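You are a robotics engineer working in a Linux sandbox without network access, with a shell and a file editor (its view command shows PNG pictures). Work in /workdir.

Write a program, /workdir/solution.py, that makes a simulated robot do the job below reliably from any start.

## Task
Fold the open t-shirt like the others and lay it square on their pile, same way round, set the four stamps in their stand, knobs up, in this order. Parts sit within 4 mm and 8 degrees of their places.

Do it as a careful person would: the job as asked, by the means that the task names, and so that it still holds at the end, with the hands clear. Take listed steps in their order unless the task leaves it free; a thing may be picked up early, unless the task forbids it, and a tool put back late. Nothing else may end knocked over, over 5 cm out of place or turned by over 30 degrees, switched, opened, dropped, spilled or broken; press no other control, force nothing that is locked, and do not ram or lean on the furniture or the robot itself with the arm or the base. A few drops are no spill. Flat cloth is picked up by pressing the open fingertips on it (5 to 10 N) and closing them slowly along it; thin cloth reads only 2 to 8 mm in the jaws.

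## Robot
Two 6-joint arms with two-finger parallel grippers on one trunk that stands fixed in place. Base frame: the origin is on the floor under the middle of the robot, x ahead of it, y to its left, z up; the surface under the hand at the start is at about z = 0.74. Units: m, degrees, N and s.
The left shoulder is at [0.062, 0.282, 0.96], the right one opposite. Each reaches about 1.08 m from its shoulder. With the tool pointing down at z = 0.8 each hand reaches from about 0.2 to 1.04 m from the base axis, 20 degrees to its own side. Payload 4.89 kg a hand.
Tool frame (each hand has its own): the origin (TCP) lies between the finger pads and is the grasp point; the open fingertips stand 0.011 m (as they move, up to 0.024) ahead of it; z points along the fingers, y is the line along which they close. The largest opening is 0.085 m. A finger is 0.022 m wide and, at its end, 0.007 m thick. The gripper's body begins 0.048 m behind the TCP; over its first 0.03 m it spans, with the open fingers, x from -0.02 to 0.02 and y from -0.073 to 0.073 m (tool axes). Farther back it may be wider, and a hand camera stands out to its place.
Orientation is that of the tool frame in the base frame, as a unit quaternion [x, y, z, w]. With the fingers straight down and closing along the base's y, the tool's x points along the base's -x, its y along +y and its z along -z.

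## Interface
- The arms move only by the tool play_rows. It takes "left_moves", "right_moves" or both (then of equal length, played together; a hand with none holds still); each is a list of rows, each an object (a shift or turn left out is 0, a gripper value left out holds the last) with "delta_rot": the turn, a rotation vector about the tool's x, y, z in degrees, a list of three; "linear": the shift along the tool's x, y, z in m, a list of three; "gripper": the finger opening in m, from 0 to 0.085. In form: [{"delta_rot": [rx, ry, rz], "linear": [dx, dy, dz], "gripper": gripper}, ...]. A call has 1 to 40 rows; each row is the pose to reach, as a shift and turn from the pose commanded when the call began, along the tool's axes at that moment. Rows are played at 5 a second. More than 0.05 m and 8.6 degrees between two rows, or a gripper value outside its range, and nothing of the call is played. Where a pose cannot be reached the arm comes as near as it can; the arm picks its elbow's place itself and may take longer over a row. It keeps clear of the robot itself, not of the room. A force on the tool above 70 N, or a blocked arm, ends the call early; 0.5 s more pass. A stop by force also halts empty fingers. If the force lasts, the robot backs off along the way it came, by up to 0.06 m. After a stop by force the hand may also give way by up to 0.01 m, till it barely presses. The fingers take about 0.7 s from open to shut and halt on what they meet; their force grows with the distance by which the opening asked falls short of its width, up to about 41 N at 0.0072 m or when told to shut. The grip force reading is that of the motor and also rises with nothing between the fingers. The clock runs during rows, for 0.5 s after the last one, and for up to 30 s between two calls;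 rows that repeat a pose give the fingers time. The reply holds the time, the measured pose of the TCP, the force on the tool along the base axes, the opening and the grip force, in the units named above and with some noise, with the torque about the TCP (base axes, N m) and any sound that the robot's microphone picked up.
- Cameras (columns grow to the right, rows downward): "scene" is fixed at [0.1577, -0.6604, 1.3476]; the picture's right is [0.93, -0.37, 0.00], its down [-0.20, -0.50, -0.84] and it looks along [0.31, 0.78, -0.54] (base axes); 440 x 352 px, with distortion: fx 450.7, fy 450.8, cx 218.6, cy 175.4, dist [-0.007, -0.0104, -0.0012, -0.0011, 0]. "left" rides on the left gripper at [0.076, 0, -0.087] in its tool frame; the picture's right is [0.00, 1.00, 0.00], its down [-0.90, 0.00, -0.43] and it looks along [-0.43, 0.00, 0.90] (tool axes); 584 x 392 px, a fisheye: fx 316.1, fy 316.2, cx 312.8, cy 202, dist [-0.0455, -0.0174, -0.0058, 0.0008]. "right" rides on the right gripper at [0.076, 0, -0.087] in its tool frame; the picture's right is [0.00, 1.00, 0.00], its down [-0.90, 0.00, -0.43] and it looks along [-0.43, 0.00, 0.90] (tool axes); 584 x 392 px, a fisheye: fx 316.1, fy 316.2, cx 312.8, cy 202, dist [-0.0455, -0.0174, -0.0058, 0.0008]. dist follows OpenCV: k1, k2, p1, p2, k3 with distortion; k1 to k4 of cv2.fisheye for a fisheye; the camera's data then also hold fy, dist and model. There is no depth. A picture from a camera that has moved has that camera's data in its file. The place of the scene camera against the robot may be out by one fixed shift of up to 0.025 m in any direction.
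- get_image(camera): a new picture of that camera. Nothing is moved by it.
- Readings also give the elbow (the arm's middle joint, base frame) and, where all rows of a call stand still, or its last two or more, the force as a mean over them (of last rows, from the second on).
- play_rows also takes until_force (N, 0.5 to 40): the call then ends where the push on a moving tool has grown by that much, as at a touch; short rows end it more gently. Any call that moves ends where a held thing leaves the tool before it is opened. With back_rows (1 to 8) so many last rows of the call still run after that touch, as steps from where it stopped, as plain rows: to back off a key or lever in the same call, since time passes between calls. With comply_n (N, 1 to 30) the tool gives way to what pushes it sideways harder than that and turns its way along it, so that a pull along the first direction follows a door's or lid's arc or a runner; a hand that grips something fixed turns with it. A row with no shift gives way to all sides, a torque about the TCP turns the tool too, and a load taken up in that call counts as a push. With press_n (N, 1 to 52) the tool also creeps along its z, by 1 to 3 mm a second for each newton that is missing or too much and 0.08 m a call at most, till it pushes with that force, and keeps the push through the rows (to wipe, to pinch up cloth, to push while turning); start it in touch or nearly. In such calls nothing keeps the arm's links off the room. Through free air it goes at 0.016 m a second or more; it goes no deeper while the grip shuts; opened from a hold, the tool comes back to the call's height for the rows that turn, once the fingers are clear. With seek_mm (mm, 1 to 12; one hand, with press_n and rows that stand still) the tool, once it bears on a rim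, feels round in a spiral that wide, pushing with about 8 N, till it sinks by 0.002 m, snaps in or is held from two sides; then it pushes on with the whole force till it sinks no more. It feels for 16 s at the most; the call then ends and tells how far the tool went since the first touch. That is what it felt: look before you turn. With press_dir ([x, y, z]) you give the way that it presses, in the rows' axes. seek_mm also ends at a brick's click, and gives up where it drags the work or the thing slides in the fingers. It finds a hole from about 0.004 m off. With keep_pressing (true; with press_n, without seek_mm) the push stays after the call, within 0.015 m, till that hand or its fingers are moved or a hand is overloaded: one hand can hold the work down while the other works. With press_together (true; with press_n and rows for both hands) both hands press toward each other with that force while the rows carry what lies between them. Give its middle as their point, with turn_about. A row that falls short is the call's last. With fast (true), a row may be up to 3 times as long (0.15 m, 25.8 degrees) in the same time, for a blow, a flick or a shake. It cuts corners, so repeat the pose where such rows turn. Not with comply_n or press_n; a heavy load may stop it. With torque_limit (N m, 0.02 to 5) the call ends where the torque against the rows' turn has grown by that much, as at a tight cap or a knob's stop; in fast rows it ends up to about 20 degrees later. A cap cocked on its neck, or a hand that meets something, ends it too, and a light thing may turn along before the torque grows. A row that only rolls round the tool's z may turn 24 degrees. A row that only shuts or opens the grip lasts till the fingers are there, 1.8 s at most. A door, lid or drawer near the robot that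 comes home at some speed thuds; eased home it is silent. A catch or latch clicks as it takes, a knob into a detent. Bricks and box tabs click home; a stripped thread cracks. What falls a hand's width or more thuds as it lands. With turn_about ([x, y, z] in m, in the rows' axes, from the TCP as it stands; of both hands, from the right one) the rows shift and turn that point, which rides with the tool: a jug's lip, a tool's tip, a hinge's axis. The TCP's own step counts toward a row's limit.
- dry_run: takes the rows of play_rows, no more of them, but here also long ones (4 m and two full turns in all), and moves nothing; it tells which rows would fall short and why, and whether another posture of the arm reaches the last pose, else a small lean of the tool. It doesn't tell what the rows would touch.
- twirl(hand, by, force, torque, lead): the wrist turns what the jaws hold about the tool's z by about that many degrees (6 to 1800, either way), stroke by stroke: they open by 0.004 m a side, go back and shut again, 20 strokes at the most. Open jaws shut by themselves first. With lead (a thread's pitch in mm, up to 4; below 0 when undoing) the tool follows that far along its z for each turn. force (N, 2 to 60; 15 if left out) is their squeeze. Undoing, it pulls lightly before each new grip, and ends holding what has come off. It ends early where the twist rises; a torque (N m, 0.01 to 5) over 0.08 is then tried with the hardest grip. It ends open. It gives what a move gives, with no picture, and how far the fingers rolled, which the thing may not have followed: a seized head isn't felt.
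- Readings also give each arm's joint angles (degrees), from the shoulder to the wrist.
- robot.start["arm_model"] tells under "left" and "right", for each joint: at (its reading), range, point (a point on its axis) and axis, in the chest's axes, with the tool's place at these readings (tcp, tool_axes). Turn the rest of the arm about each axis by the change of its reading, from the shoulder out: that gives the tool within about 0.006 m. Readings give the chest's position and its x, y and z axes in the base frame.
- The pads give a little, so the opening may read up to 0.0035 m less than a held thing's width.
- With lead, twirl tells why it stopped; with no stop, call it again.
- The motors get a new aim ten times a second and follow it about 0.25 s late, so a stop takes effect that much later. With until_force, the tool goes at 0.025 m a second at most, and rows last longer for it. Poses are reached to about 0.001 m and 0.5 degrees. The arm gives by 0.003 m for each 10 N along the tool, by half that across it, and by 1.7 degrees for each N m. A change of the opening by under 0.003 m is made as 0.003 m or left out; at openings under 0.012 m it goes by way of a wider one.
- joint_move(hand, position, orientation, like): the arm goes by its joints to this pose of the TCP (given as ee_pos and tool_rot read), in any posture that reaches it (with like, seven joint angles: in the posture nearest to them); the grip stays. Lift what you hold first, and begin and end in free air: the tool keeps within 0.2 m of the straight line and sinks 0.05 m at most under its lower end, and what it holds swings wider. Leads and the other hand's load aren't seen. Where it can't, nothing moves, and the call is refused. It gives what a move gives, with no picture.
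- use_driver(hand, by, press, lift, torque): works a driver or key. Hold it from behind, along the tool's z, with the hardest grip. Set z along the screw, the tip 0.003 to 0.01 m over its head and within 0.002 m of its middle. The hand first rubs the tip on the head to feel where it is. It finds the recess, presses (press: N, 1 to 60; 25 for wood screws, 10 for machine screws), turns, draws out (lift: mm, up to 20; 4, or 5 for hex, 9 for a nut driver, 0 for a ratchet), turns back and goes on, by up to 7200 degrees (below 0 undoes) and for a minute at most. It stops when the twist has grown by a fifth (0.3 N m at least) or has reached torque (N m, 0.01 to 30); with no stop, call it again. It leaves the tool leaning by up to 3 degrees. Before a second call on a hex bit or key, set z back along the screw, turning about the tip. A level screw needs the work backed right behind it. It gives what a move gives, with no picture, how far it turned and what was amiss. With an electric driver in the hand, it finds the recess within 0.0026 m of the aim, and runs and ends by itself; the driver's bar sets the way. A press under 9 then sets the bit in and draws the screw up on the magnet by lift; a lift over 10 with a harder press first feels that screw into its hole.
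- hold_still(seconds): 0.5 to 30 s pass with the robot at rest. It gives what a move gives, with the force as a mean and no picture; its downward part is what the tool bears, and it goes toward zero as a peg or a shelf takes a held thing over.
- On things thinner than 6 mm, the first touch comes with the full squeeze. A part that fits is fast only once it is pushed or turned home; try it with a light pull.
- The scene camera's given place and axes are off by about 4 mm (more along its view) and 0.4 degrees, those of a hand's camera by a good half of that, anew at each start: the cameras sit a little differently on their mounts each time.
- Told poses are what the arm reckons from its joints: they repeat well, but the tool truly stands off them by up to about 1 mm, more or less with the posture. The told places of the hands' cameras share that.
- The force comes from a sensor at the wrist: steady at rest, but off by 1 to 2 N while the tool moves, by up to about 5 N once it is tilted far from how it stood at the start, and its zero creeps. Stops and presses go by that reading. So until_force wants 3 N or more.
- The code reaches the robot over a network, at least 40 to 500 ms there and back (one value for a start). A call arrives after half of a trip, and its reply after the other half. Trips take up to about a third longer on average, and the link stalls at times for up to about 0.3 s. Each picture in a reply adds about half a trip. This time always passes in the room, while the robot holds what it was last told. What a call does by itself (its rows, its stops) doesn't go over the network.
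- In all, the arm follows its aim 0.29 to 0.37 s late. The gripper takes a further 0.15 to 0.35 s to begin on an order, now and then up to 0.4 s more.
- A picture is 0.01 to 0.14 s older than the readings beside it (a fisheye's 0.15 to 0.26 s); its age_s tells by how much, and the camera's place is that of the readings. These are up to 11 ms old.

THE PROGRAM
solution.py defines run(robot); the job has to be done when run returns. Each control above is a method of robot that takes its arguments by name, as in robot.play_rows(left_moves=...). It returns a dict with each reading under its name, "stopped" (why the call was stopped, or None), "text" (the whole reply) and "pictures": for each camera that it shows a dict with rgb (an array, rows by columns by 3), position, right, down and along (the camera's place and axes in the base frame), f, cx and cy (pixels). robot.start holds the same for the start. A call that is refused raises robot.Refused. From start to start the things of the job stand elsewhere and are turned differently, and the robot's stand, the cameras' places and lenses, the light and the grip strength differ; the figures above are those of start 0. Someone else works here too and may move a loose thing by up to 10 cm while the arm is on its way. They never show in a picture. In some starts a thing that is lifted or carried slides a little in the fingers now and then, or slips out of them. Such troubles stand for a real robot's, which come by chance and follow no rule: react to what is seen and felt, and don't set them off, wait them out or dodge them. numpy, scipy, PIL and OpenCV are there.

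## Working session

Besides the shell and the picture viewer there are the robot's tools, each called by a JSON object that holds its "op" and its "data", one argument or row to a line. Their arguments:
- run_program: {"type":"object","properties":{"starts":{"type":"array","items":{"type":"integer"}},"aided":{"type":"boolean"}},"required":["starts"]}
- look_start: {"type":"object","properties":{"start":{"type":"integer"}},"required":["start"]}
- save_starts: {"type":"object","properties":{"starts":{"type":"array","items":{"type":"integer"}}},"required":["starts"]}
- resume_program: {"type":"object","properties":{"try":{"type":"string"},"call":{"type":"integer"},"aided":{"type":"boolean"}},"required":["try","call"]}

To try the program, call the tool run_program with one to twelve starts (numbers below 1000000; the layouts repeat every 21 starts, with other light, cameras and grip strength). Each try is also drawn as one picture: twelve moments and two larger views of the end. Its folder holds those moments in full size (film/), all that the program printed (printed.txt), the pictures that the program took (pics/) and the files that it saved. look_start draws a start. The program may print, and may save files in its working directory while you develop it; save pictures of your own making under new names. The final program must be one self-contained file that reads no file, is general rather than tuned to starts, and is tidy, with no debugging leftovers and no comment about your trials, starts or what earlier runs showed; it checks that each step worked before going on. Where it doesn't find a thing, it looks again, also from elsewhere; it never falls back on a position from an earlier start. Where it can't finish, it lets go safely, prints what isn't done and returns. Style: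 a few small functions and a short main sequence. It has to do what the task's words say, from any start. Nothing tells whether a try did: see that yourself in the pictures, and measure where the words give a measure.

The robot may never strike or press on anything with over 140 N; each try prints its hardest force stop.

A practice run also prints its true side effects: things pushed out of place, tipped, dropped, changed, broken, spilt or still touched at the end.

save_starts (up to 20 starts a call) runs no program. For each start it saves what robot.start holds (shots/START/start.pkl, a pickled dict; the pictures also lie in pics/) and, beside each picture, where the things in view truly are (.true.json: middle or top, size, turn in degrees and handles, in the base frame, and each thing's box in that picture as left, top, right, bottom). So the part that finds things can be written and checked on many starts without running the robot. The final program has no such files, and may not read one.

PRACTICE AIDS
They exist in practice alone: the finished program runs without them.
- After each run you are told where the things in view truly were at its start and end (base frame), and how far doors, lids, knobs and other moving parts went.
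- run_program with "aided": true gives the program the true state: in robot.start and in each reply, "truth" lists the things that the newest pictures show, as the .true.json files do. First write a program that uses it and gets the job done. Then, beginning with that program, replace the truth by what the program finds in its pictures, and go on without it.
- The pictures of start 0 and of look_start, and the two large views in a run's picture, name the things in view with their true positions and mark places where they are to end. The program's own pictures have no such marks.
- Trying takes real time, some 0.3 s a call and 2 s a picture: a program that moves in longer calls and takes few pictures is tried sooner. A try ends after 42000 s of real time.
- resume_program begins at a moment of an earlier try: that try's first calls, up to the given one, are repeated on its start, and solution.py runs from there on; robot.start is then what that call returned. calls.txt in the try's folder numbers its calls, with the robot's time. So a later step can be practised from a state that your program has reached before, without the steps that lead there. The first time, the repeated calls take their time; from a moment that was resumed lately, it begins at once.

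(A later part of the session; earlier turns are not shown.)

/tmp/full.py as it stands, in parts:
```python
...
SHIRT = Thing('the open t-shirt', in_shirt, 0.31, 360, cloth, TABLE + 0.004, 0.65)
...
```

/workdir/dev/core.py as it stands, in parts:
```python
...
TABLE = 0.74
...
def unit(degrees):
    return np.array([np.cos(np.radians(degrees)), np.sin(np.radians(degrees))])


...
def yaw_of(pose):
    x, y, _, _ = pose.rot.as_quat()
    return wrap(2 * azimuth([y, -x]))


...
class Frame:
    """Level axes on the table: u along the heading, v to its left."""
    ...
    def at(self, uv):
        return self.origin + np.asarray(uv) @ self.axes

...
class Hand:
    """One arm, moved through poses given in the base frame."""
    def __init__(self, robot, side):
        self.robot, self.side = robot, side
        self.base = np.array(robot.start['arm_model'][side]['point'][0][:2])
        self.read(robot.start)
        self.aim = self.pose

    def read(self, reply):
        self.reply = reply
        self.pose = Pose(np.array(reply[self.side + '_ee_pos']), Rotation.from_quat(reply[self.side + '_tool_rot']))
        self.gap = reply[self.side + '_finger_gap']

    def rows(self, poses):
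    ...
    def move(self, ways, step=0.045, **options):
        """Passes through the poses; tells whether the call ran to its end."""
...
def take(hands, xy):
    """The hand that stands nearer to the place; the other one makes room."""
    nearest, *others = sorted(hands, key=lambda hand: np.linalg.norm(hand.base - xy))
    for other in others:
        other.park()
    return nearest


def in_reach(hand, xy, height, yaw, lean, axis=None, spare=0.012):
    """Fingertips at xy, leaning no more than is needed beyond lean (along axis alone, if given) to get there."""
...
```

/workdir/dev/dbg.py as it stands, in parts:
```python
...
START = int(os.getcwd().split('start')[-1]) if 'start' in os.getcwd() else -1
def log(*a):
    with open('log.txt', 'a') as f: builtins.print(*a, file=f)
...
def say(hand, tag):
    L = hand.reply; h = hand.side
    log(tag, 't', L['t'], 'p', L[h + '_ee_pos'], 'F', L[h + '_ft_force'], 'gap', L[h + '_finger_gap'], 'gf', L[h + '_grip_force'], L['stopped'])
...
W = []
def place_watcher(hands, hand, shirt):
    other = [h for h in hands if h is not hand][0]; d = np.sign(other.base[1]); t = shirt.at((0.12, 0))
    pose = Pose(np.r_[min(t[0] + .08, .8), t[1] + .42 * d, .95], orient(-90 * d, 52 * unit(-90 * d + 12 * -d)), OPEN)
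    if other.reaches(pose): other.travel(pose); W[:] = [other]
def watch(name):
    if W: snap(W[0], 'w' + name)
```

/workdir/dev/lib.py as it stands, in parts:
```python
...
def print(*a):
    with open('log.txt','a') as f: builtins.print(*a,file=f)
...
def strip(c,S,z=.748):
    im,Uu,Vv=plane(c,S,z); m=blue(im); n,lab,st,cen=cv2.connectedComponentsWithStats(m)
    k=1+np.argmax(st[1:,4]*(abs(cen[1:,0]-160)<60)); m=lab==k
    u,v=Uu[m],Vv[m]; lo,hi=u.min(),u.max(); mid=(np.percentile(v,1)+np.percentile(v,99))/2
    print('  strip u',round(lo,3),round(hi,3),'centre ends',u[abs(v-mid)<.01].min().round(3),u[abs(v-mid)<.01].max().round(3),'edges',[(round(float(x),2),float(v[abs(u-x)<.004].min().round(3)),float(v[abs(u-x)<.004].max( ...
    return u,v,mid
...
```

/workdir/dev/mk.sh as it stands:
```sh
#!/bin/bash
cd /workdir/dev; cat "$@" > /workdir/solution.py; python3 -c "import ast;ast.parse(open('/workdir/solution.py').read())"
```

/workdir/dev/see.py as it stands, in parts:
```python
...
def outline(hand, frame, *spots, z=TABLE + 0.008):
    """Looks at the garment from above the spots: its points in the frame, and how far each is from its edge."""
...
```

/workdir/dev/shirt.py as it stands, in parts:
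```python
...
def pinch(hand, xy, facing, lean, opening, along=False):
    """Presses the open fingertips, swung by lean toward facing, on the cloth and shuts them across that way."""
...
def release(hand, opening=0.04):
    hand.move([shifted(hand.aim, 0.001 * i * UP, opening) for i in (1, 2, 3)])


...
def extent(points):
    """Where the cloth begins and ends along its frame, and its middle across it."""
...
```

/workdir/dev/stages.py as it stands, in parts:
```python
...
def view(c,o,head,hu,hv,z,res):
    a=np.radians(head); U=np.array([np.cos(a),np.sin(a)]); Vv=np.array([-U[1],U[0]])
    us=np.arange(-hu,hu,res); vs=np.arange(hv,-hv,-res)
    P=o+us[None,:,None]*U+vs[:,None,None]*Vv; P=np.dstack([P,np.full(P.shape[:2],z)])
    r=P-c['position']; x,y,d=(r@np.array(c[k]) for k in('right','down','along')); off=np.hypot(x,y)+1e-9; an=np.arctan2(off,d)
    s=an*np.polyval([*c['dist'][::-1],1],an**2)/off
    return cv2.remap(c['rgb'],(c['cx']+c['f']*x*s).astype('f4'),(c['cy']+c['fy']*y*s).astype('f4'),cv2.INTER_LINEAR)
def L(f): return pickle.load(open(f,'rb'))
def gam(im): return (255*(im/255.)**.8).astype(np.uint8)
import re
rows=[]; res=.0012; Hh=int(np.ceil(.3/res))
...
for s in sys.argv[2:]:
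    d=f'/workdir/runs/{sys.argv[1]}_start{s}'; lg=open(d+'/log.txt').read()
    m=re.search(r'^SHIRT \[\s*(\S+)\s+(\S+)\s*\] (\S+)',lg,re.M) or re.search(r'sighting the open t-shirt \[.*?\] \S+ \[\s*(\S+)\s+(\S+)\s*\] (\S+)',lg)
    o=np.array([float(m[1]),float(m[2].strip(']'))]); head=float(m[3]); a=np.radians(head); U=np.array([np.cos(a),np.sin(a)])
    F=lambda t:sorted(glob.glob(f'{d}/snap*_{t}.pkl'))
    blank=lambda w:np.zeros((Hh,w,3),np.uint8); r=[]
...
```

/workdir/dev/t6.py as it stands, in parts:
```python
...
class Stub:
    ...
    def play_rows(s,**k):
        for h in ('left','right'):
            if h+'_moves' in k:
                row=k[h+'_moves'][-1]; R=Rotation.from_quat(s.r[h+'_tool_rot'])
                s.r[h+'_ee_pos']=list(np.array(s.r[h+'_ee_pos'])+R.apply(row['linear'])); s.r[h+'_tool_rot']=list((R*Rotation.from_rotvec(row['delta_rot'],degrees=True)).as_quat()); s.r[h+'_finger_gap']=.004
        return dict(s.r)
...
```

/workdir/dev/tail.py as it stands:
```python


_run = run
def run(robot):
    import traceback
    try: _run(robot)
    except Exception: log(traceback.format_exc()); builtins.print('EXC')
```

View /workdir/out/m1.png

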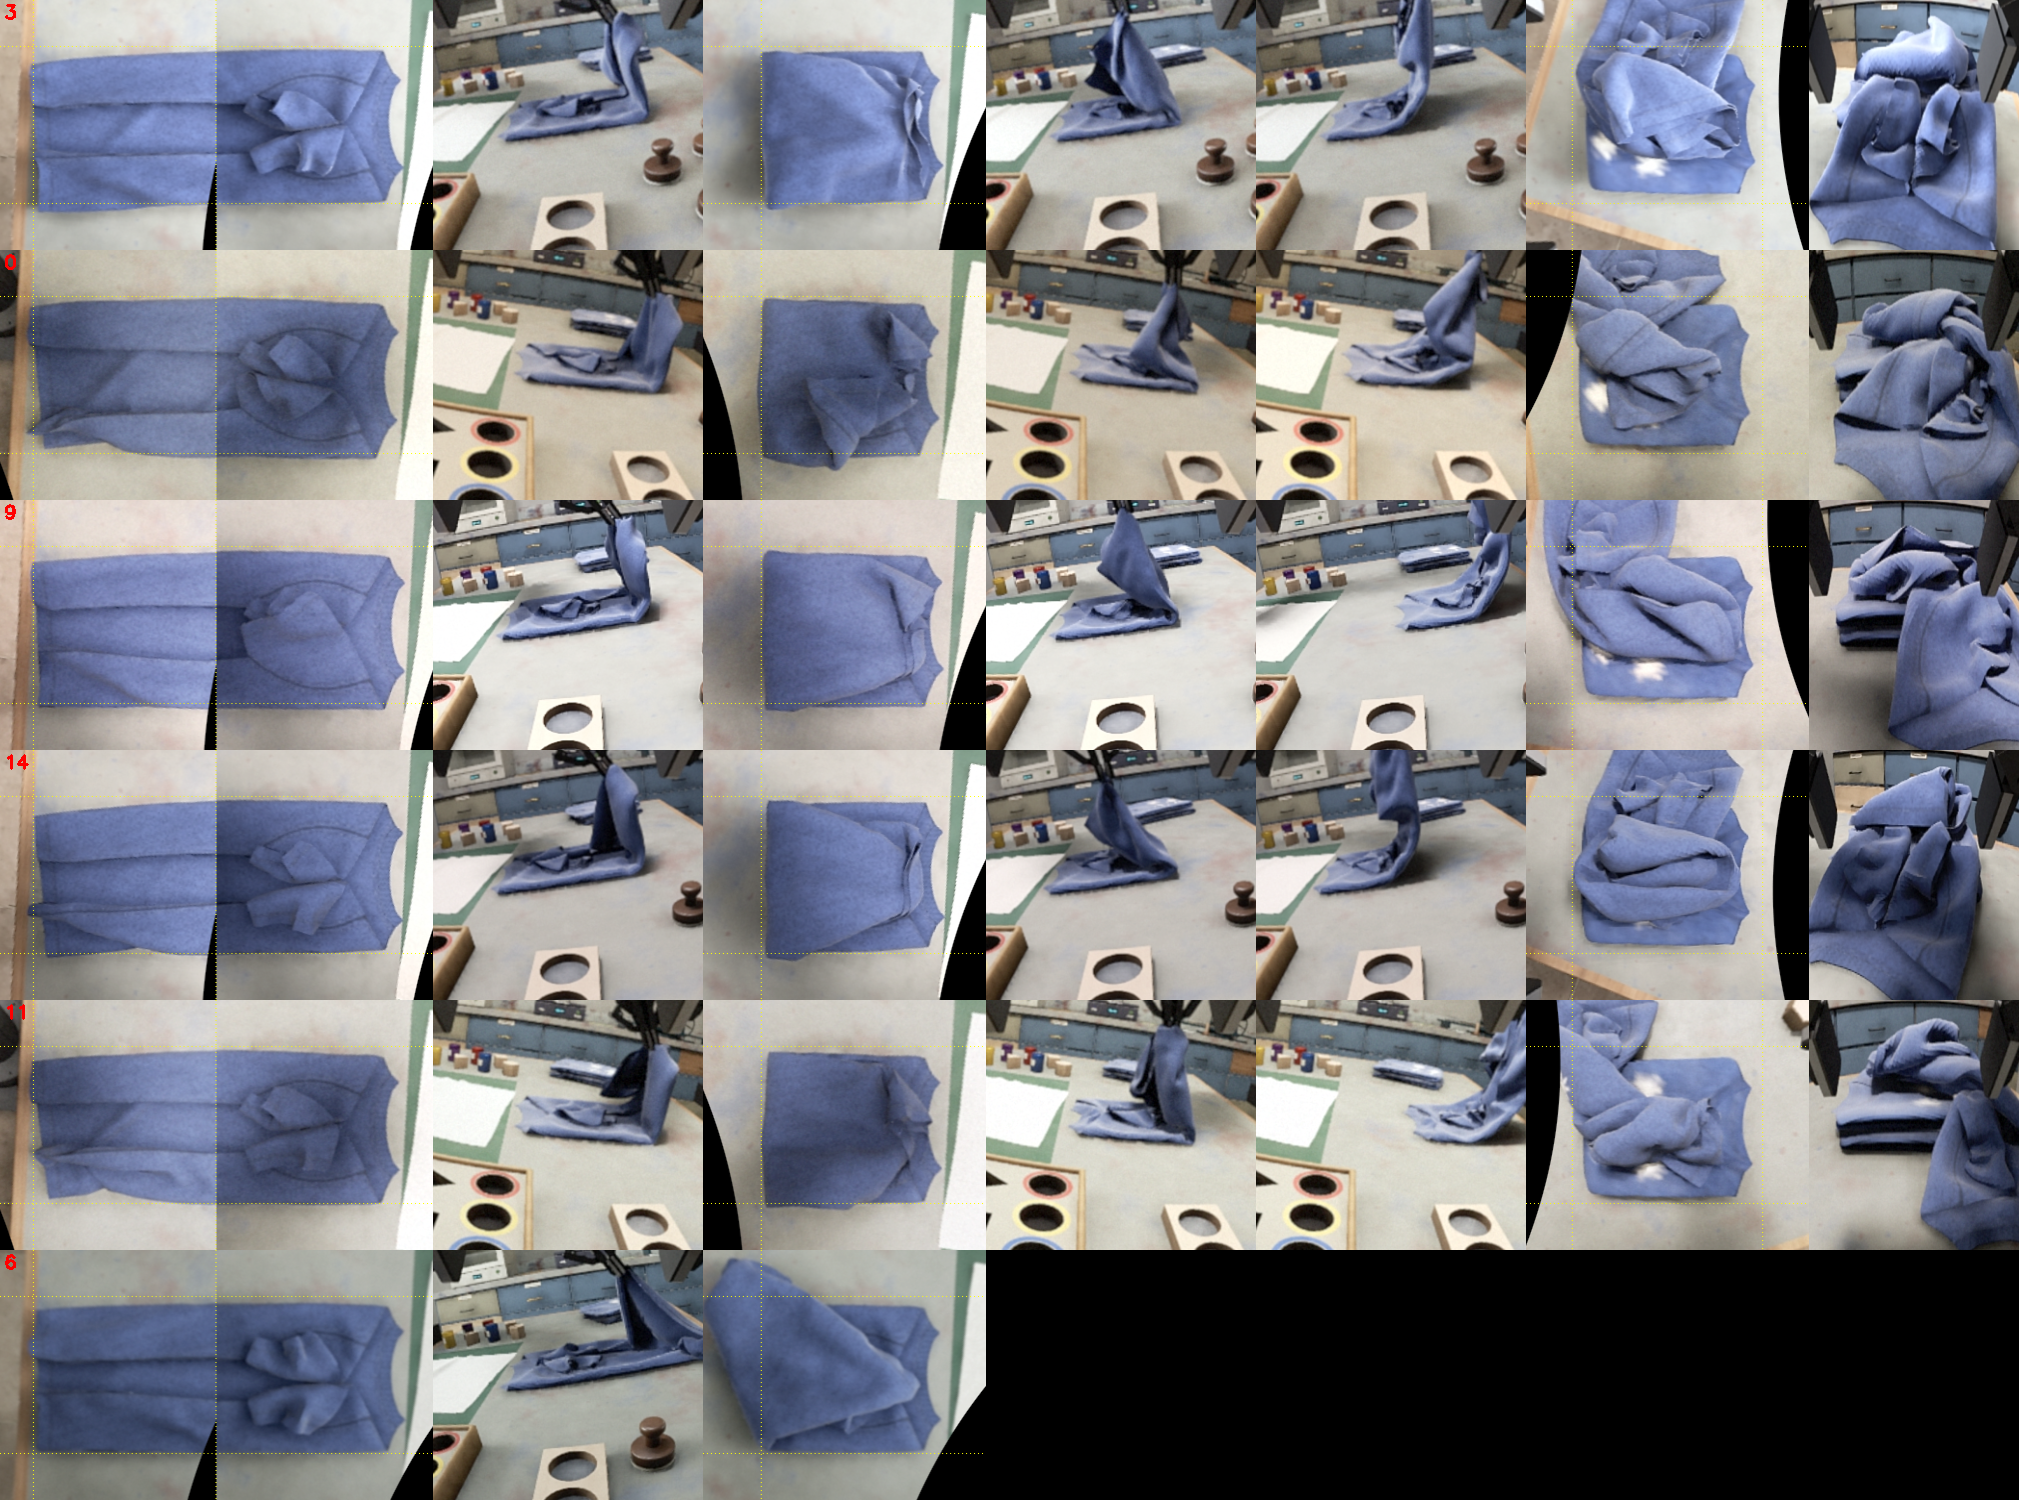

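View /workdir/out/m.png

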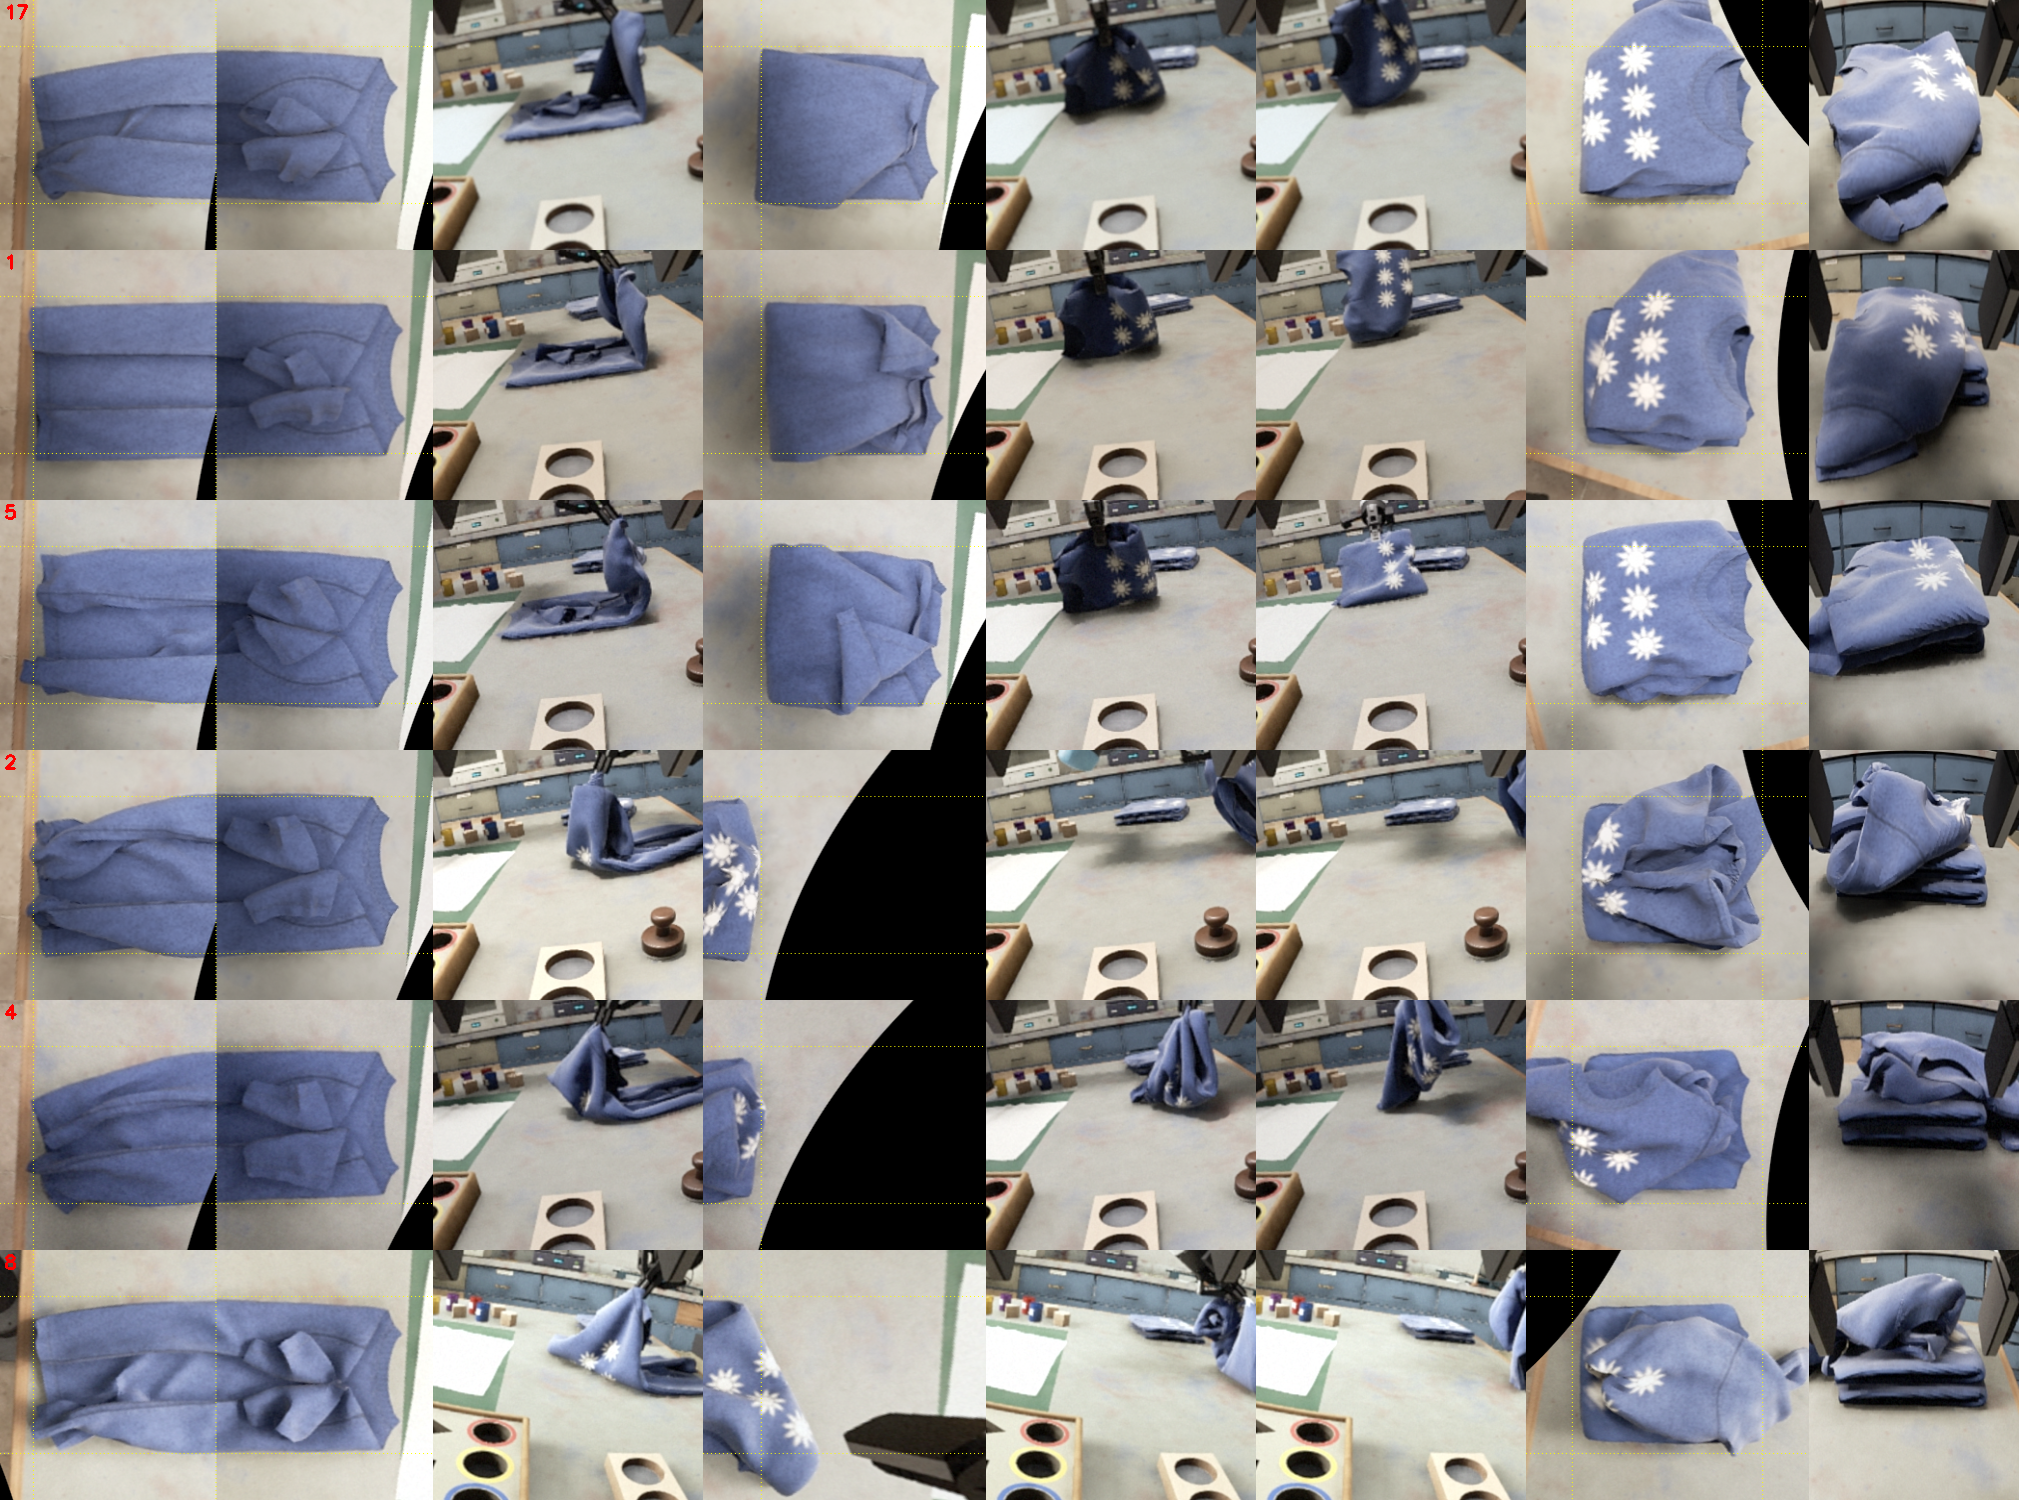

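```bash
cd /workdir
grep -n -B3 -A14 Traceback runs/017_start6/log.txt | cut -c1-170 | grep -v '\^\^'; tail -4 runs/017_start6/calls.txt | cut -c1-200; ls runs/017_start5; cat dev/snaps.py; grep -E "^(fold grip|up|laid|hang|END|pile|extent|  reach)" runs/017_start5/log.txt | cut -c1-600
```

```text
32-over t 152.4 p [0.5633, 0.0921, 0.7981] F [-1.0, -1.6, 1.6] gap 0.0019 gf 14.3 None
33-extent -0.052 0.214 0.015 [(-0.03, -0.032, 0.138), (0.02, -0.09, 0.122), (0.07, -0.09, 0.086), (0.12, -0.092, 0.084), (0.17, -0.09, 0.082)] [{'centre': [0.693, 0.086, 
34-  reach [0.8037 0.0875] 273 [-39.9452  -2.0934] [-19.9726  -1.0467]
35:Traceback (most recent call last):
36-  File "solution.py", line 652, in run
37-    try: _run(robot)
39-  File "solution.py", line 646, in run
40-    fold_shirt(hands)
42-  File "solution.py", line 601, in fold_shirt
43-    until_done(lay_on_pile, hand, shirt, pile, top)
45-  File "solution.py", line 586, in until_done
46-    if step(*arguments):
48-  File "solution.py", line 547, in lay_on_pile
49-    if not grip_fold(hand, edge, inward, yaw):
144 159.0 s dry_run
145 159.1 s dry_run
146 161.9 s play_rows
147 163.1 s play_rows
calls.txt
film
film.png
log.txt
pics
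printed.txt
snap01_look.pkl
snap02_look.pkl
snap03_look.pkl
snap04_look.pkl
snap05_look.pkl
snap06_look.pkl
snap07_look.pkl
snap08_look.pkl
snap09_look.pkl
snap10_look.pkl
snap11_look.pkl
snap12_strip.pkl
snap13_strip.pkl
snap14_wapex.pkl
snap15_packet.pkl
snap16_wroll.pkl
snap17_wup.pkl
snap18_whang.pkl
snap19_wlaid.pkl
snap20_end.pkl
snap21_side.pkl
solution.py
import sys,glob,cv2,numpy as np,pickle
sys.path.insert(0,'/workdir/dev'); from cam import *
# snaps.py cols scale files...   (names with 'top' are drawn top-down)
cols=int(sys.argv[1]); sc=float(sys.argv[2]); ims=[]; W,H=int(584*sc),int(392*sc)
for f in sys.argv[3:]:
    c,tr=pickle.load(open(f,'rb')); im=c['rgb']
    if 'top' in f.split('/')[-1]:
        p=c['position']+c['along']*(.745-c['position'][2])/c['along'][2]
        t=[t for t in tr or [] if t['name']=='blue t-shirt']
        if t: p=t[0]['centre']
        im=ortho(c,p[0]-.26,p[0]+.26,p[1]-.3873,p[1]+.3873,.747,.52/H)
    s=min(W/im.shape[1],H/im.shape[0]); im=cv2.resize(im,None,fx=s,fy=s,interpolation=cv2.INTER_AREA)[:H,:W]
    im=(255*(im/255.)**.8).astype(np.uint8)
    im=cv2.copyMakeBorder(im,0,H-im.shape[0],0,W-im.shape[1],0); cv2.putText(im,f.split('/')[-2][4:]+' '+f.split('/')[-1][4:-4],(5,14),0,.45,(255,255,0),1); ims.append(im)
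while len(ims)%cols: ims.append(ims[0]*0)
cv2.imwrite('/workdir/out/m.png',np.vstack([np.hstack(ims[i:i+cols]) for i in range(0,len(ims),cols)])[...,::-1])
pile [0.7781 0.5915] 166.5 -0.042876375404530744 0.7812 [{'centre': [0.773, 0.59, 0.771], 'yaw': 75.0, 'tilt': 0}, {'centre': [0.775, 0.587, 0.75], 'yaw': 72.0, 'tilt': 0}]
  reach [0.9163 0.0628] 318 [-11.1472  10.037 ] [ 3.7157 -3.3457]
  reach [0.9524 0.2539] 48 [-2.3551 44.9383] [12.3916 42.1936]
extent -0.208 0.222 -0.003 [(-0.18, -0.08, 0.082), (-0.09, -0.088, 0.09), (-0.0, -0.092, 0.09), (0.09, -0.096, 0.088), (0.18, -0.098, 0.08)] [{'centre': [0.747, 0.202, 0.749], 'corners': [[0.975, 0.278, 0.764], [0.557, 0.287, 0.745], [0.552, 0.114, 0.745], [0.97, 0.128, 0.753]], 'top_z': 0.776, 'own_corners': [[0.978, 0.251, 0.766], [0.968, 0.176, 0.765], [0.64, 0.142, 0.749], [0.662, 0.239, 0.758]], 'neck': [0.55, 0.196, 0.742]}]
extent 0.004 0.22 -0.004 [(0.03, -0.094, 0.096), (0.07, -0.098, 0.096), (0.1, -0.106, 0.088), (0.14, -0.096, 0.084), (0.18, -0.096, 0.078)] [{'centre': [0.658, 0.196, 0.755], 'corners': [[0.741, 0.289, 0.752], [0.556, 0.287, 0.745], [0.551, 0.114, 0.744], [0.743, 0.107, 0.772]], 'top_z': 0.79, 'own_corners': [[0.648, 0.172, 0.779], [0.595, 0.176, 0.752], [0.637, 0.143, 0.749], [0.655, 0.238, 0.749]], 'neck': [0.549, 0.196, 0.742]}]
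fold grip t 188.2 p [0.6516, 0.1249, 0.7678] F [-2.9, -0.9, 9.4] gap 0.008 gf 28.4 None
up t 197.7 p [0.6363, 0.41, 0.8685] F [3.2, 0.5, -0.7] gap 0.0068 gf 24.7 None
  reach [0.7827 0.6109] 346 [-14.0067 -58.3422] [-12.8395 -53.4803]
  reach [0.7897 0.6401] 346 [-14.0067 -58.3422] [-11.6723 -48.6185]
hang t 202.9 p [0.7466, 0.465, 0.8679] F [2.0, 0.7, -1.0] gap 0.0068 gf 24.3 None
laid t 206.4 p [0.7927, 0.6574, 0.8139] F [1.9, -0.1, -0.3] gap 0.0068 gf 23.9 None
END [{'centre': [0.775, 0.566, 0.792], 'corners': [[0.702, 0.665, 0.806], [0.625, 0.498, 0.742], [0.845, 0.462, 0.785], [0.881, 0.648, 0.793]], 'top_z': 0.824, 'own_corners': [[0.625, 0.498, 0.742], [0.727, 0.61, 0.798], [0.77, 0.627, 0.796], [0.756, 0.505, 0.789]], 'neck': [0.676, 0.581, 0.794]}] [{'centre': [0.773, 0.59, 0.771], 'yaw': 75.0, 'tilt': 0}, {'centre': [0.775, 0.587, 0.75], 'yaw': 72.0, 'tilt': 0}]
```

```bash
cd /workdir; python3 - <<'E'
import pickle,glob,cv2,numpy as np
ims=[]
for t in ('wroll','wup','whang','wlaid','end','side'):
    c=pickle.load(open(sorted(glob.glob(f'runs/017_start5/snap*_{t}.pkl'))[-1],'rb'))[0]; im=c['rgb'][::-1,::-1]
    if t[0]=='w': im=im[130:330,180:380] if t in('wroll','wup') else im[130:270,270:410]
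    elif t=='end': im=im[50:350,120:420]
    else: im=im[20:320,130:430]
    ims.append(cv2.resize((255*(im/255.)**.75).astype(np.uint8),(450,450),interpolation=cv2.INTER_CUBIC))
cv2.imwrite('out/m.png',np.vstack([np.hstack(ims[:3]),np.hstack(ims[3:])])[...,::-1])
E
```

```text
(no output)
```

View /workdir/out/m.png

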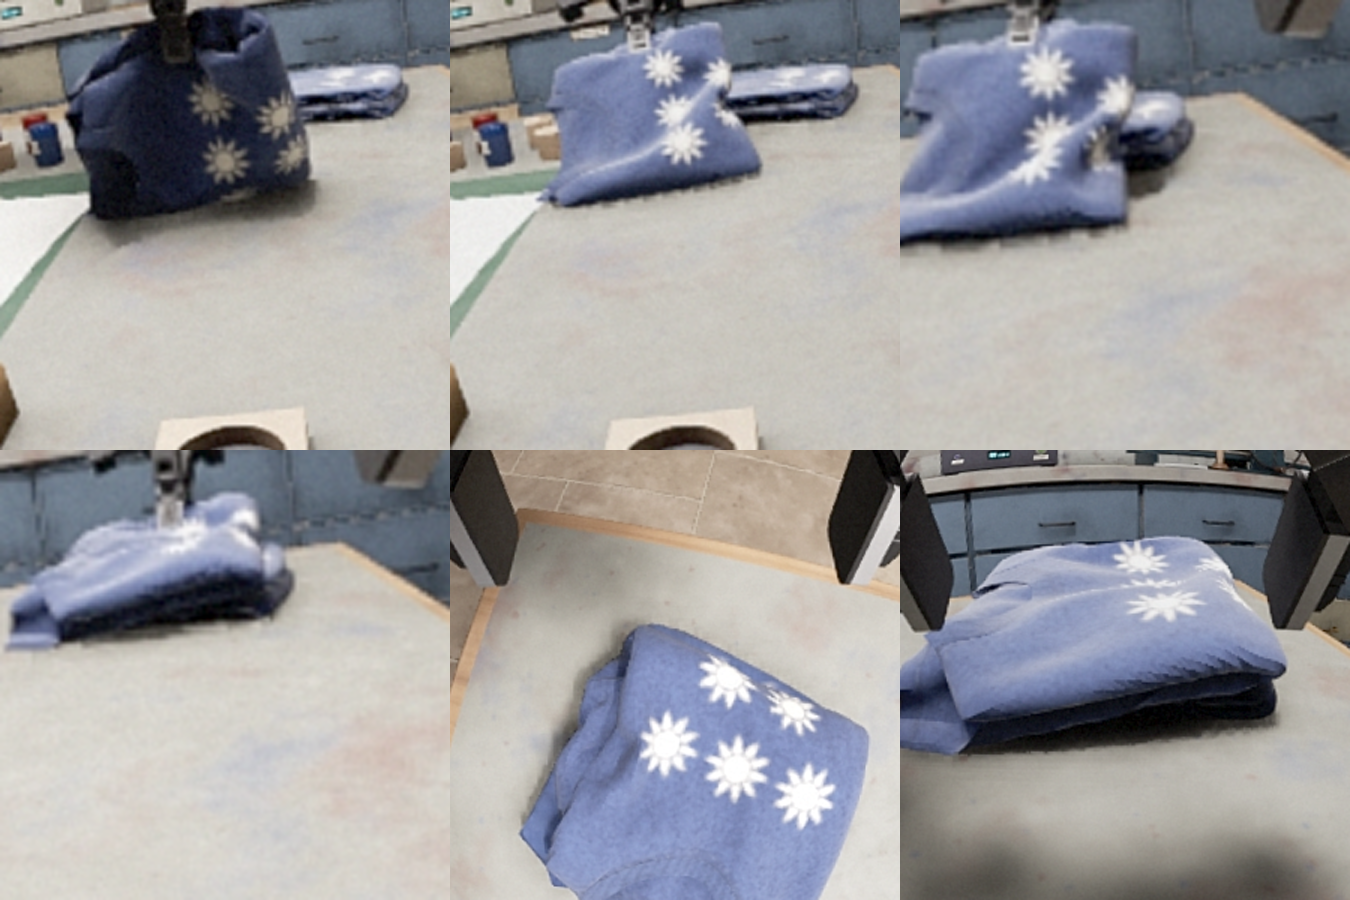

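```bash
cd /workdir; cat > dev/hem.py <<'E'
# hem.py run... : hem end of the strip, watcher views, packet
import sys,glob,cv2,numpy as np,pickle,re
src=open('/workdir/dev/stages.py').read(); exec(src[:src.index('import re')])
cols=[]
for run in sys.argv[1:]:
    d='/workdir/runs/'+run; lg=open(d+'/log.txt').read()
    m=re.search(r'^SHIRT \[\s*(\S+)\s+(\S+)\s*\] (\S+)',lg,re.M)
    o=np.array([float(m[1]),float(m[2].strip(']'))]); head=float(m[3]); a=np.radians(head); U=np.array([np.cos(a),np.sin(a)])
    F=lambda t:sorted(glob.glob(f'{d}/snap*_{t}.pkl')); S=210
    def R(im):
        im=(255*(im/255.)**.7).astype(np.uint8); return cv2.resize(im,(S,S),interpolation=cv2.INTER_AREA)
    r=[R(view(L(F('strip')[1])[0],o-.14*U,head,.12,.12,.748,.0008))]
    for f in F('wapex*'): r.append(R(L(f)[0]['rgb'][::-1,::-1][110:290,225:405]))
    r.append(R(view(L(F('packet')[0])[0],o+.11*U,head,.13,.13,.755,.0008)))
    im=np.vstack(r); cv2.putText(im,run.replace('start',''),(4,14),0,.45,(255,0,0),1); cols.append(im)
H=max(c.shape[0] for c in cols); cols=[cv2.copyMakeBorder(c,0,H-c.shape[0],0,0,0) for c in cols]
cv2.imwrite('/workdir/out/m.png',np.hstack(cols)[...,::-1])
E
python3 dev/hem.py 017_start{3,14,17,9,11,1,0,5,6}; python3 - <<'E'
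import re,numpy as np
for run in ['016_start0','016_start9','016_start17']+['017_start%d'%s for s in (3,14,17,9,11,1,0,5,6)]:
    lg=open(f'/workdir/runs/{run}/log.txt').read()
    m=re.search(r'^SHIRT \[\s*(\S+)\s+(\S+)\s*\] (\S+)',lg,re.M); o=np.array([float(m[1]),float(m[2].strip(']'))]); a=np.radians(float(m[3])); A=np.array([[np.cos(a),np.sin(a)],[-np.sin(a),np.cos(a)]])
    ex=[eval(l[l.index('[{'):])[0] for l in lg.split('\n') if l.startswith('extent')]
    f=lambda t:' '.join('(%4d %4d %2d)'%(*((np.array(c[:2])-o)@A.T*1000),(c[2]-.74)*1000) for c in t['own_corners'][:2])+' top %d'%((t['top_z']-.74)*1000)
    p=[l for l in lg.split('\n') if l.startswith('pinch')][-1]; xy=np.array(eval(re.search(r' p (\[.*?\])',p)[1]))[:2]
    print(run[:3],run[9:].rjust(2),f(ex[0]),'|',((xy-o)@A.T*1000).round(),re.search(r'gap (\S+)',p)[1],'|',f(ex[1]))
E
```

```text
016  0 (-213  -63 36) (-212    9  7) top 41 | [-195.  -12.] 0.0032 | ( 136  -21 16) ( 163    6  8) top 42
016  9 (-209  -20 22) (-216   30 19) top 47 | [-191.   -6.] 0.0053 | ( 146    7 31) ( 205   26  5) top 55
016 17 (-210  -34 32) (-210   -7 19) top 43 | [-193.   -6.] 0.0085 | ( 180  -13  4) ( 220   -9  3) top 48
017  3 (-217  -37 15) (-215   22 18) top 39 | [-194.  -13.] 0.0036 | ( 171  -10  5) ( 162   -9 15) top 50
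017 14 (-214  -45 33) (-208   17 15) top 36 | [-188.  -12.] 0.0051 | (  86  -75 22) ( 161   -7 22) top 49
017 17 (-210  -40 13) (-209    4 15) top 40 | [-193.  -11.] 0.0064 | (  66  -43 12) ( 171  -10  6) top 50
017  9 (-207  -27 22) (-212   25 13) top 40 | [-192.  -10.] 0.0048 | ( 159  -32  9) ( 202    9  8) top 51
017 11 (-215  -30 42) (-222   27 16) top 42 | [-190.   -2.] 0.0041 | ( 109  -31 21) ( 198    2 23) top 69
017  1 (-216  -36 18) (-217   30 18) top 46 | [-194.  -10.] 0.0051 | ( 156  -32 10) ( 207   26 23) top 59
017  0 (-222  -62 34) (-221   37 18) top 40 | [-190.    1.] 0.0049 | (  57    0 37) ( 201   22 16) top 57
017  5 (-225  -40 26) (-211   33 25) top 36 | [-184.    2.] 0.0036 | ( 108   20 39) ( 160   14 12) top 50
017  6 (-216  -20 17) (-217   20 18) top 35 | [-193.   -6.] 0.0019 | ( 189  -10  9) ( -44  137  8) top 55
```

View /workdir/out/m.png

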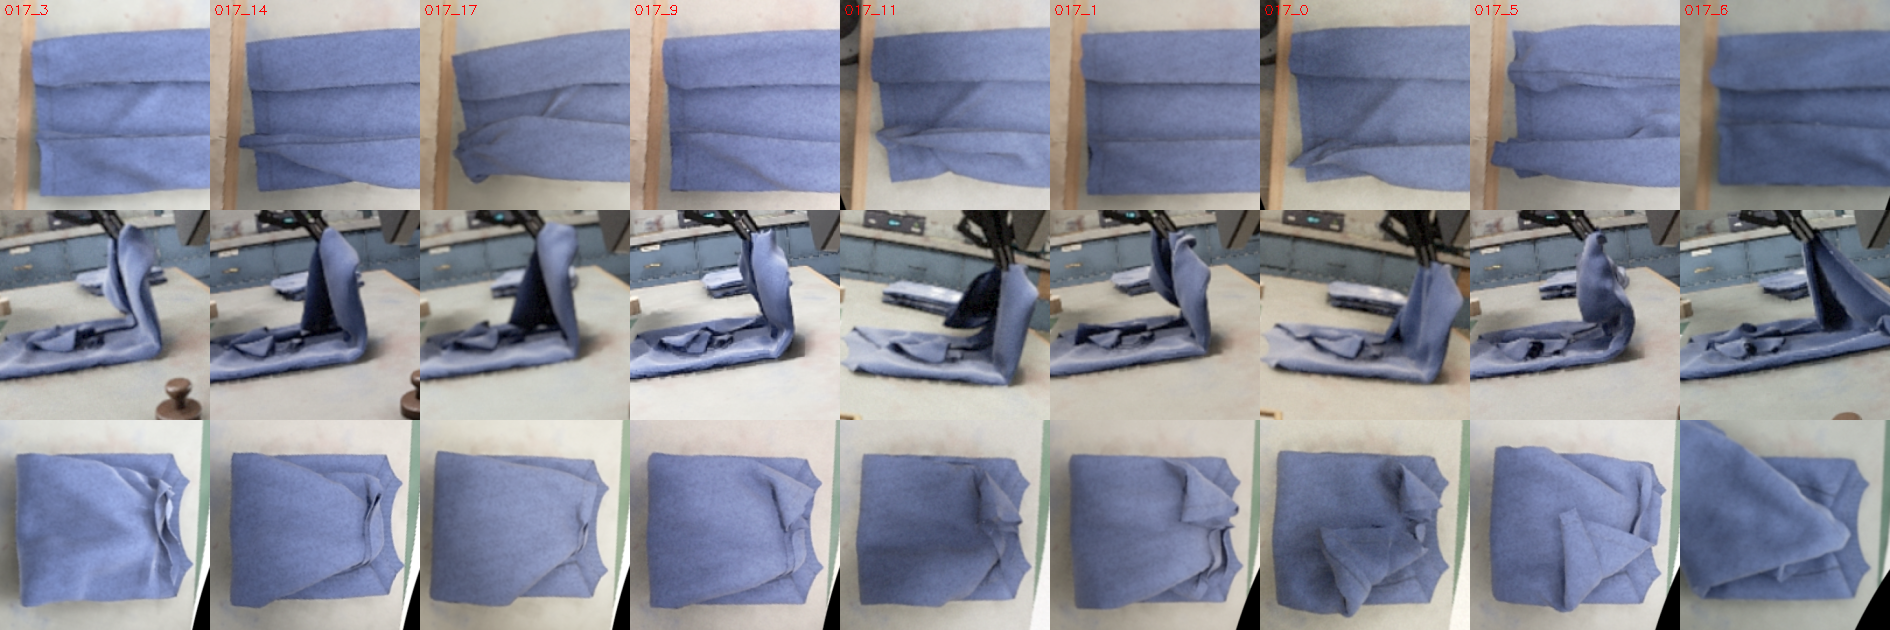

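```bash
cd /workdir; for s in 0 5 1 9; do echo "== $s"; grep -n -A0 "get_image" runs/017_start$s/calls.txt | sed -n '12,14p'; grep -E "^pinch" runs/017_start$s/log.txt | tail -1 | cut -c1-30; done; python3 -c "
import pickle;d=pickle.load(open('shots/3/start.pkl','rb'));print([d['arm_model'][s]['point'][0] for s in ('left','right')])"
```

```text
== 0
--
40:40 50.3 s get_image
--
pinch t 151.4 p [0.3066, -0.26
== 5
--
57:57 83.9 s get_image
--
pinch t 163.9 p [0.9393, 0.206
== 1
--
57:57 77.7 s get_image
--
pinch t 152.2 p [0.9469, 0.221
== 9
--
55:55 72.0 s get_image
--
pinch t 151.0 p [0.9487, 0.273
[[0.06, 0.42, 0.0], [0.06, -0.42, 0.0]]
```

```bash
cd /workdir; for s in 0 5 1 9; do echo "== $s $(grep get_image runs/017_start$s/calls.txt | sed -n '12,14p' | tr '\n' '|') $(ls runs/017_start$s | grep strip | tr '\n' ' ')"; done
cat > dev/v3.py <<'E'


import glob, re, json
RUN = int(os.getcwd().split('/')[-1][:3])
def old_state(src):
    d = f'/workdir/runs/{src}_start{START}'; lg = open(d + '/log.txt').read()
    m = re.search(r'^SHIRT \[\s*(\S+)\s+(\S+)\s*\] (\S+)', lg, re.M); shirt = Frame([float(m[1]), float(m[2].strip(']'))], float(m[3]))
    log('SHIRT', shirt.origin, shirt.heading)
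    m = re.search(r'^pile \[\s*(\S+)\s+(\S+)\s*\] (\S+) (\S+) (\S+)', lg, re.M)
    pile = Frame([float(m[1]), float(m[2].strip(']'))], float(m[3]) + 180 * (float(m[4]) < 0))
    log('pile', pile.origin, pile.heading, 1, float(m[5]))
    return d, shirt, pile, float(m[5])

def cross(hand, shirt, P):
    TAG[0] = 'strip'
    points, _ = outline(hand, shirt, (0.12, 0), (-0.14, 0))
    hem, neck, middle = extent(points)
    back = shirt.heading + 180
    across = np.mean(np.percentile(points[points[:, 0] < hem + 0.04, 1], [3, 97]))
    start, end = np.array([hem + P['hin'], across]), np.array([neck - P['short'], middle])
    if pinch(hand, shirt.at(start), back, 0, P['hop'], True):
        yaw = yaw_of(hand.aim)
        ways = [in_reach(hand, shirt.at(start + (end - start) * share), up, yaw, lean * unit(back)) for share, up, lean in P['arch']]
        if P.get('fast'):
            poses = ways + ways[-1:]
            hand.read(hand.robot.play_rows(**hand.rows(poses), fast=True)); hand.aim = hand.pose
        else:
            for k, way in enumerate(ways):
                hand.move([way], step=0.03)
                if k in P['see']: watch('apex')
        say(hand, 'over')
        release(hand)
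    TAG[0] = 'packet'
    extent(outline(hand, shirt, (0.1, 0), z=TABLE + 0.015)[0])

def run(robot):
    d, shirt, pile, top = old_state('017')
    hands = [Hand(robot, 'left'), Hand(robot, 'right')]
    hand = take(hands, pile.origin); H[:] = [hand]
    W[:] = [h for h in hands if h is not hand]
    place_watcher(hands, hand, shirt)
    cross(hand, shirt, dict(dict(hin=.022, hop=.03, short=.04, see=(1, 3)), **PLAN[RUN]))
E
cat > dev/plan.py <<'E'

LOW = [(.04, .035, 15), (.14, .065, 40), (.3, .08, 55), (.55, .085, 60), (.85, .07, 60), (1, .04, 55)]
HIGH = [(.08, .06, 5), (.3, .16, 15), (.52, .22, 30), (.75, .19, 55), (.93, .11, 60), (1, .04, 55)]
MID = [(.06, .04, 15), (.22, .09, 40), (.45, .125, 55), (.7, .125, 60), (.9, .08, 60), (1, .04, 55)]
FAST = [(.15, .09, 15), (.45, .17, 30), (.8, .14, 45), (1, .05, 55)]
class Plan(dict):
    def __missing__(self, k): return dict(arch=[LOW, MID, HIGH, FAST][(k - 18) % 4], fast=(k - 18) % 4 == 3)
PLAN = Plan()
E
sed -i "s/self.base = np.array(robot.start\['arm_model'\]\[side\]\['point'\]\[0\]\[:2\])/self.base = np.array(robot.start['arm_model'][side]['point'][0][:2]) if 'arm_model' in robot.start else np.array([.06, .42 if side == 'left' else -.42])/" dev/core.py
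dev/mk.sh core.py see.py shirt.py dbg.py v3.py plan.py tail.py
```

```text
== 0 86 127.9 s get_image|92 135.4 s get_image|96 138.9 s get_image| snap13_strip.pkl snap14_strip.pkl 
== 5 102 148.7 s get_image|108 154.0 s get_image|120 169.2 s get_image| snap12_strip.pkl snap13_strip.pkl 
== 1 102 135.0 s get_image|108 138.8 s get_image|120 156.3 s get_image| snap12_strip.pkl snap13_strip.pkl 
== 9 97 133.1 s get_image|103 137.0 s get_image|115 154.3 s get_image| snap12_strip.pkl snap13_strip.pkl 
```

{"op": "resume_program", "data": {
  "try": "017_start0",
  "call": 92,
  "aided": true
}}

```text
start 0: the program ran to its end; ended at 172 s after 34 calls; force stops 0; side effects: none; picture: runs/018_start0/film.png
truly, at the start (base frame, m): blue t-shirt middle [0.506, -0.25, 0.742], its own corners (two of the hem, then the upper outer ends) [[0.283, -0.428, 0.742], [0.266, -0.096, 0.742], [0.608, 0.008, 0.743], [0.634, -0.496, 0.743]], the middle of its top edge [0.709, -0.239, 0.742], 100% lying open; round stamp middle [0.33, 0.109, 0.763], turned 72.0 degrees; round stamp middle [0.319, 0.242, 0.763], turned 2.0 degrees; round stamp middle [0.407, -0.052, 0.763], turned -17.0 degrees; round stamp middle [0.457, 0.216, 0.763], turned 17.0 degrees; stamp stand middle [0.565, 0.15, 0.749], turned -90.0 degrees; kit case middle [0.855, 0.11, 0.757], turned 90.0 degrees; napkin middle [0.88, -0.26, 0.741], its own corners [[1.044, -0.128, 0.741], [0.748, -0.097, 0.742], [0.722, -0.392, 0.741], [1.008, -0.422, 0.741]], 99% lying open; hexagonal resist block middle [0.75, -0.545, 0.758], turned 107.0 degrees
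truly, at the end (base frame, m): blue t-shirt middle [0.587, -0.253, 0.755], its own corners (two of the hem, then the upper outer ends) [[0.642, -0.367, 0.742], [0.679, -0.232, 0.77], [0.6, -0.205, 0.755], [0.601, -0.297, 0.757]], the middle of its top edge [0.703, -0.241, 0.742], 29% lying open; round stamp middle [0.33, 0.109, 0.763], turned 72.0 degrees; round stamp middle [0.319, 0.242, 0.763], turned 2.0 degrees; round stamp middle [0.407, -0.052, 0.763], turned -17.0 degrees; round stamp middle [0.457, 0.216, 0.763], turned 17.0 degrees; kit case middle [0.855, 0.11, 0.757], turned 90.0 degrees; stamp stand middle [0.565, 0.15, 0.749], turned -90.0 degrees; napkin middle [0.88, -0.26, 0.741], its own corners [[1.044, -0.128, 0.741], [0.748, -0.097, 0.742], [0.722, -0.392, 0.741], [1.008, -0.422, 0.741]], 99% lying open; hexagonal resist block middle [0.75, -0.545, 0.758], turned 107.0 degrees; blue indigo pot middle [0.825, -0.545, 0.766], turned 90.0 degrees
```

```bash
ls /workdir/runs | tail -3
```

```text
017_start8
017_start9
018_start0
```

{"op": "resume_program", "data": {
  "try": "017_start0",
  "call": 92,
  "aided": true
}}

```text
start 0: the program ran to its end; ended at 171 s after 34 calls; force stops 0; side effects: none; picture: runs/019_start0/film.png
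truly, at the start (base frame, m): blue t-shirt middle [0.506, -0.25, 0.742], its own corners (two of the hem, then the upper outer ends) [[0.283, -0.428, 0.742], [0.266, -0.096, 0.742], [0.608, 0.008, 0.743], [0.634, -0.496, 0.743]], the middle of its top edge [0.709, -0.239, 0.742], 100% lying open; round stamp middle [0.33, 0.109, 0.763], turned 72.0 degrees; round stamp middle [0.319, 0.242, 0.763], turned 2.0 degrees; round stamp middle [0.407, -0.052, 0.763], turned -17.0 degrees; round stamp middle [0.457, 0.216, 0.763], turned 17.0 degrees; stamp stand middle [0.565, 0.15, 0.749], turned -90.0 degrees; kit case middle [0.855, 0.11, 0.757], turned 90.0 degrees; napkin middle [0.88, -0.26, 0.741], its own corners [[1.044, -0.128, 0.741], [0.748, -0.097, 0.742], [0.722, -0.392, 0.741], [1.008, -0.422, 0.741]], 99% lying open; hexagonal resist block middle [0.75, -0.545, 0.758], turned 107.0 degrees
truly, at the end (base frame, m): blue t-shirt middle [0.585, -0.253, 0.754], its own corners (two of the hem, then the upper outer ends) [[0.572, -0.319, 0.75], [0.694, -0.223, 0.744], [0.591, -0.205, 0.756], [0.603, -0.296, 0.753]], the middle of its top edge [0.699, -0.24, 0.742], 28% lying open; round stamp middle [0.33, 0.109, 0.763], turned 72.0 degrees; round stamp middle [0.319, 0.242, 0.763], turned 2.0 degrees; round stamp middle [0.407, -0.052, 0.763], turned -17.0 degrees; round stamp middle [0.457, 0.216, 0.763], turned 17.0 degrees; kit case middle [0.855, 0.11, 0.757], turned 90.0 degrees; stamp stand middle [0.565, 0.15, 0.749], turned -90.0 degrees; napkin middle [0.88, -0.26, 0.741], its own corners [[1.044, -0.128, 0.741], [0.748, -0.097, 0.742], [0.722, -0.392, 0.741], [1.008, -0.422, 0.741]], 99% lying open; hexagonal resist block middle [0.75, -0.545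, 0.758], turned 107.0 degrees; blue indigo pot middle [0.825, -0.545, 0.766], turned 90.0 degrees
```

```bash
ls /workdir/runs | tail -3
```

```text
017_start9
018_start0
019_start0
```

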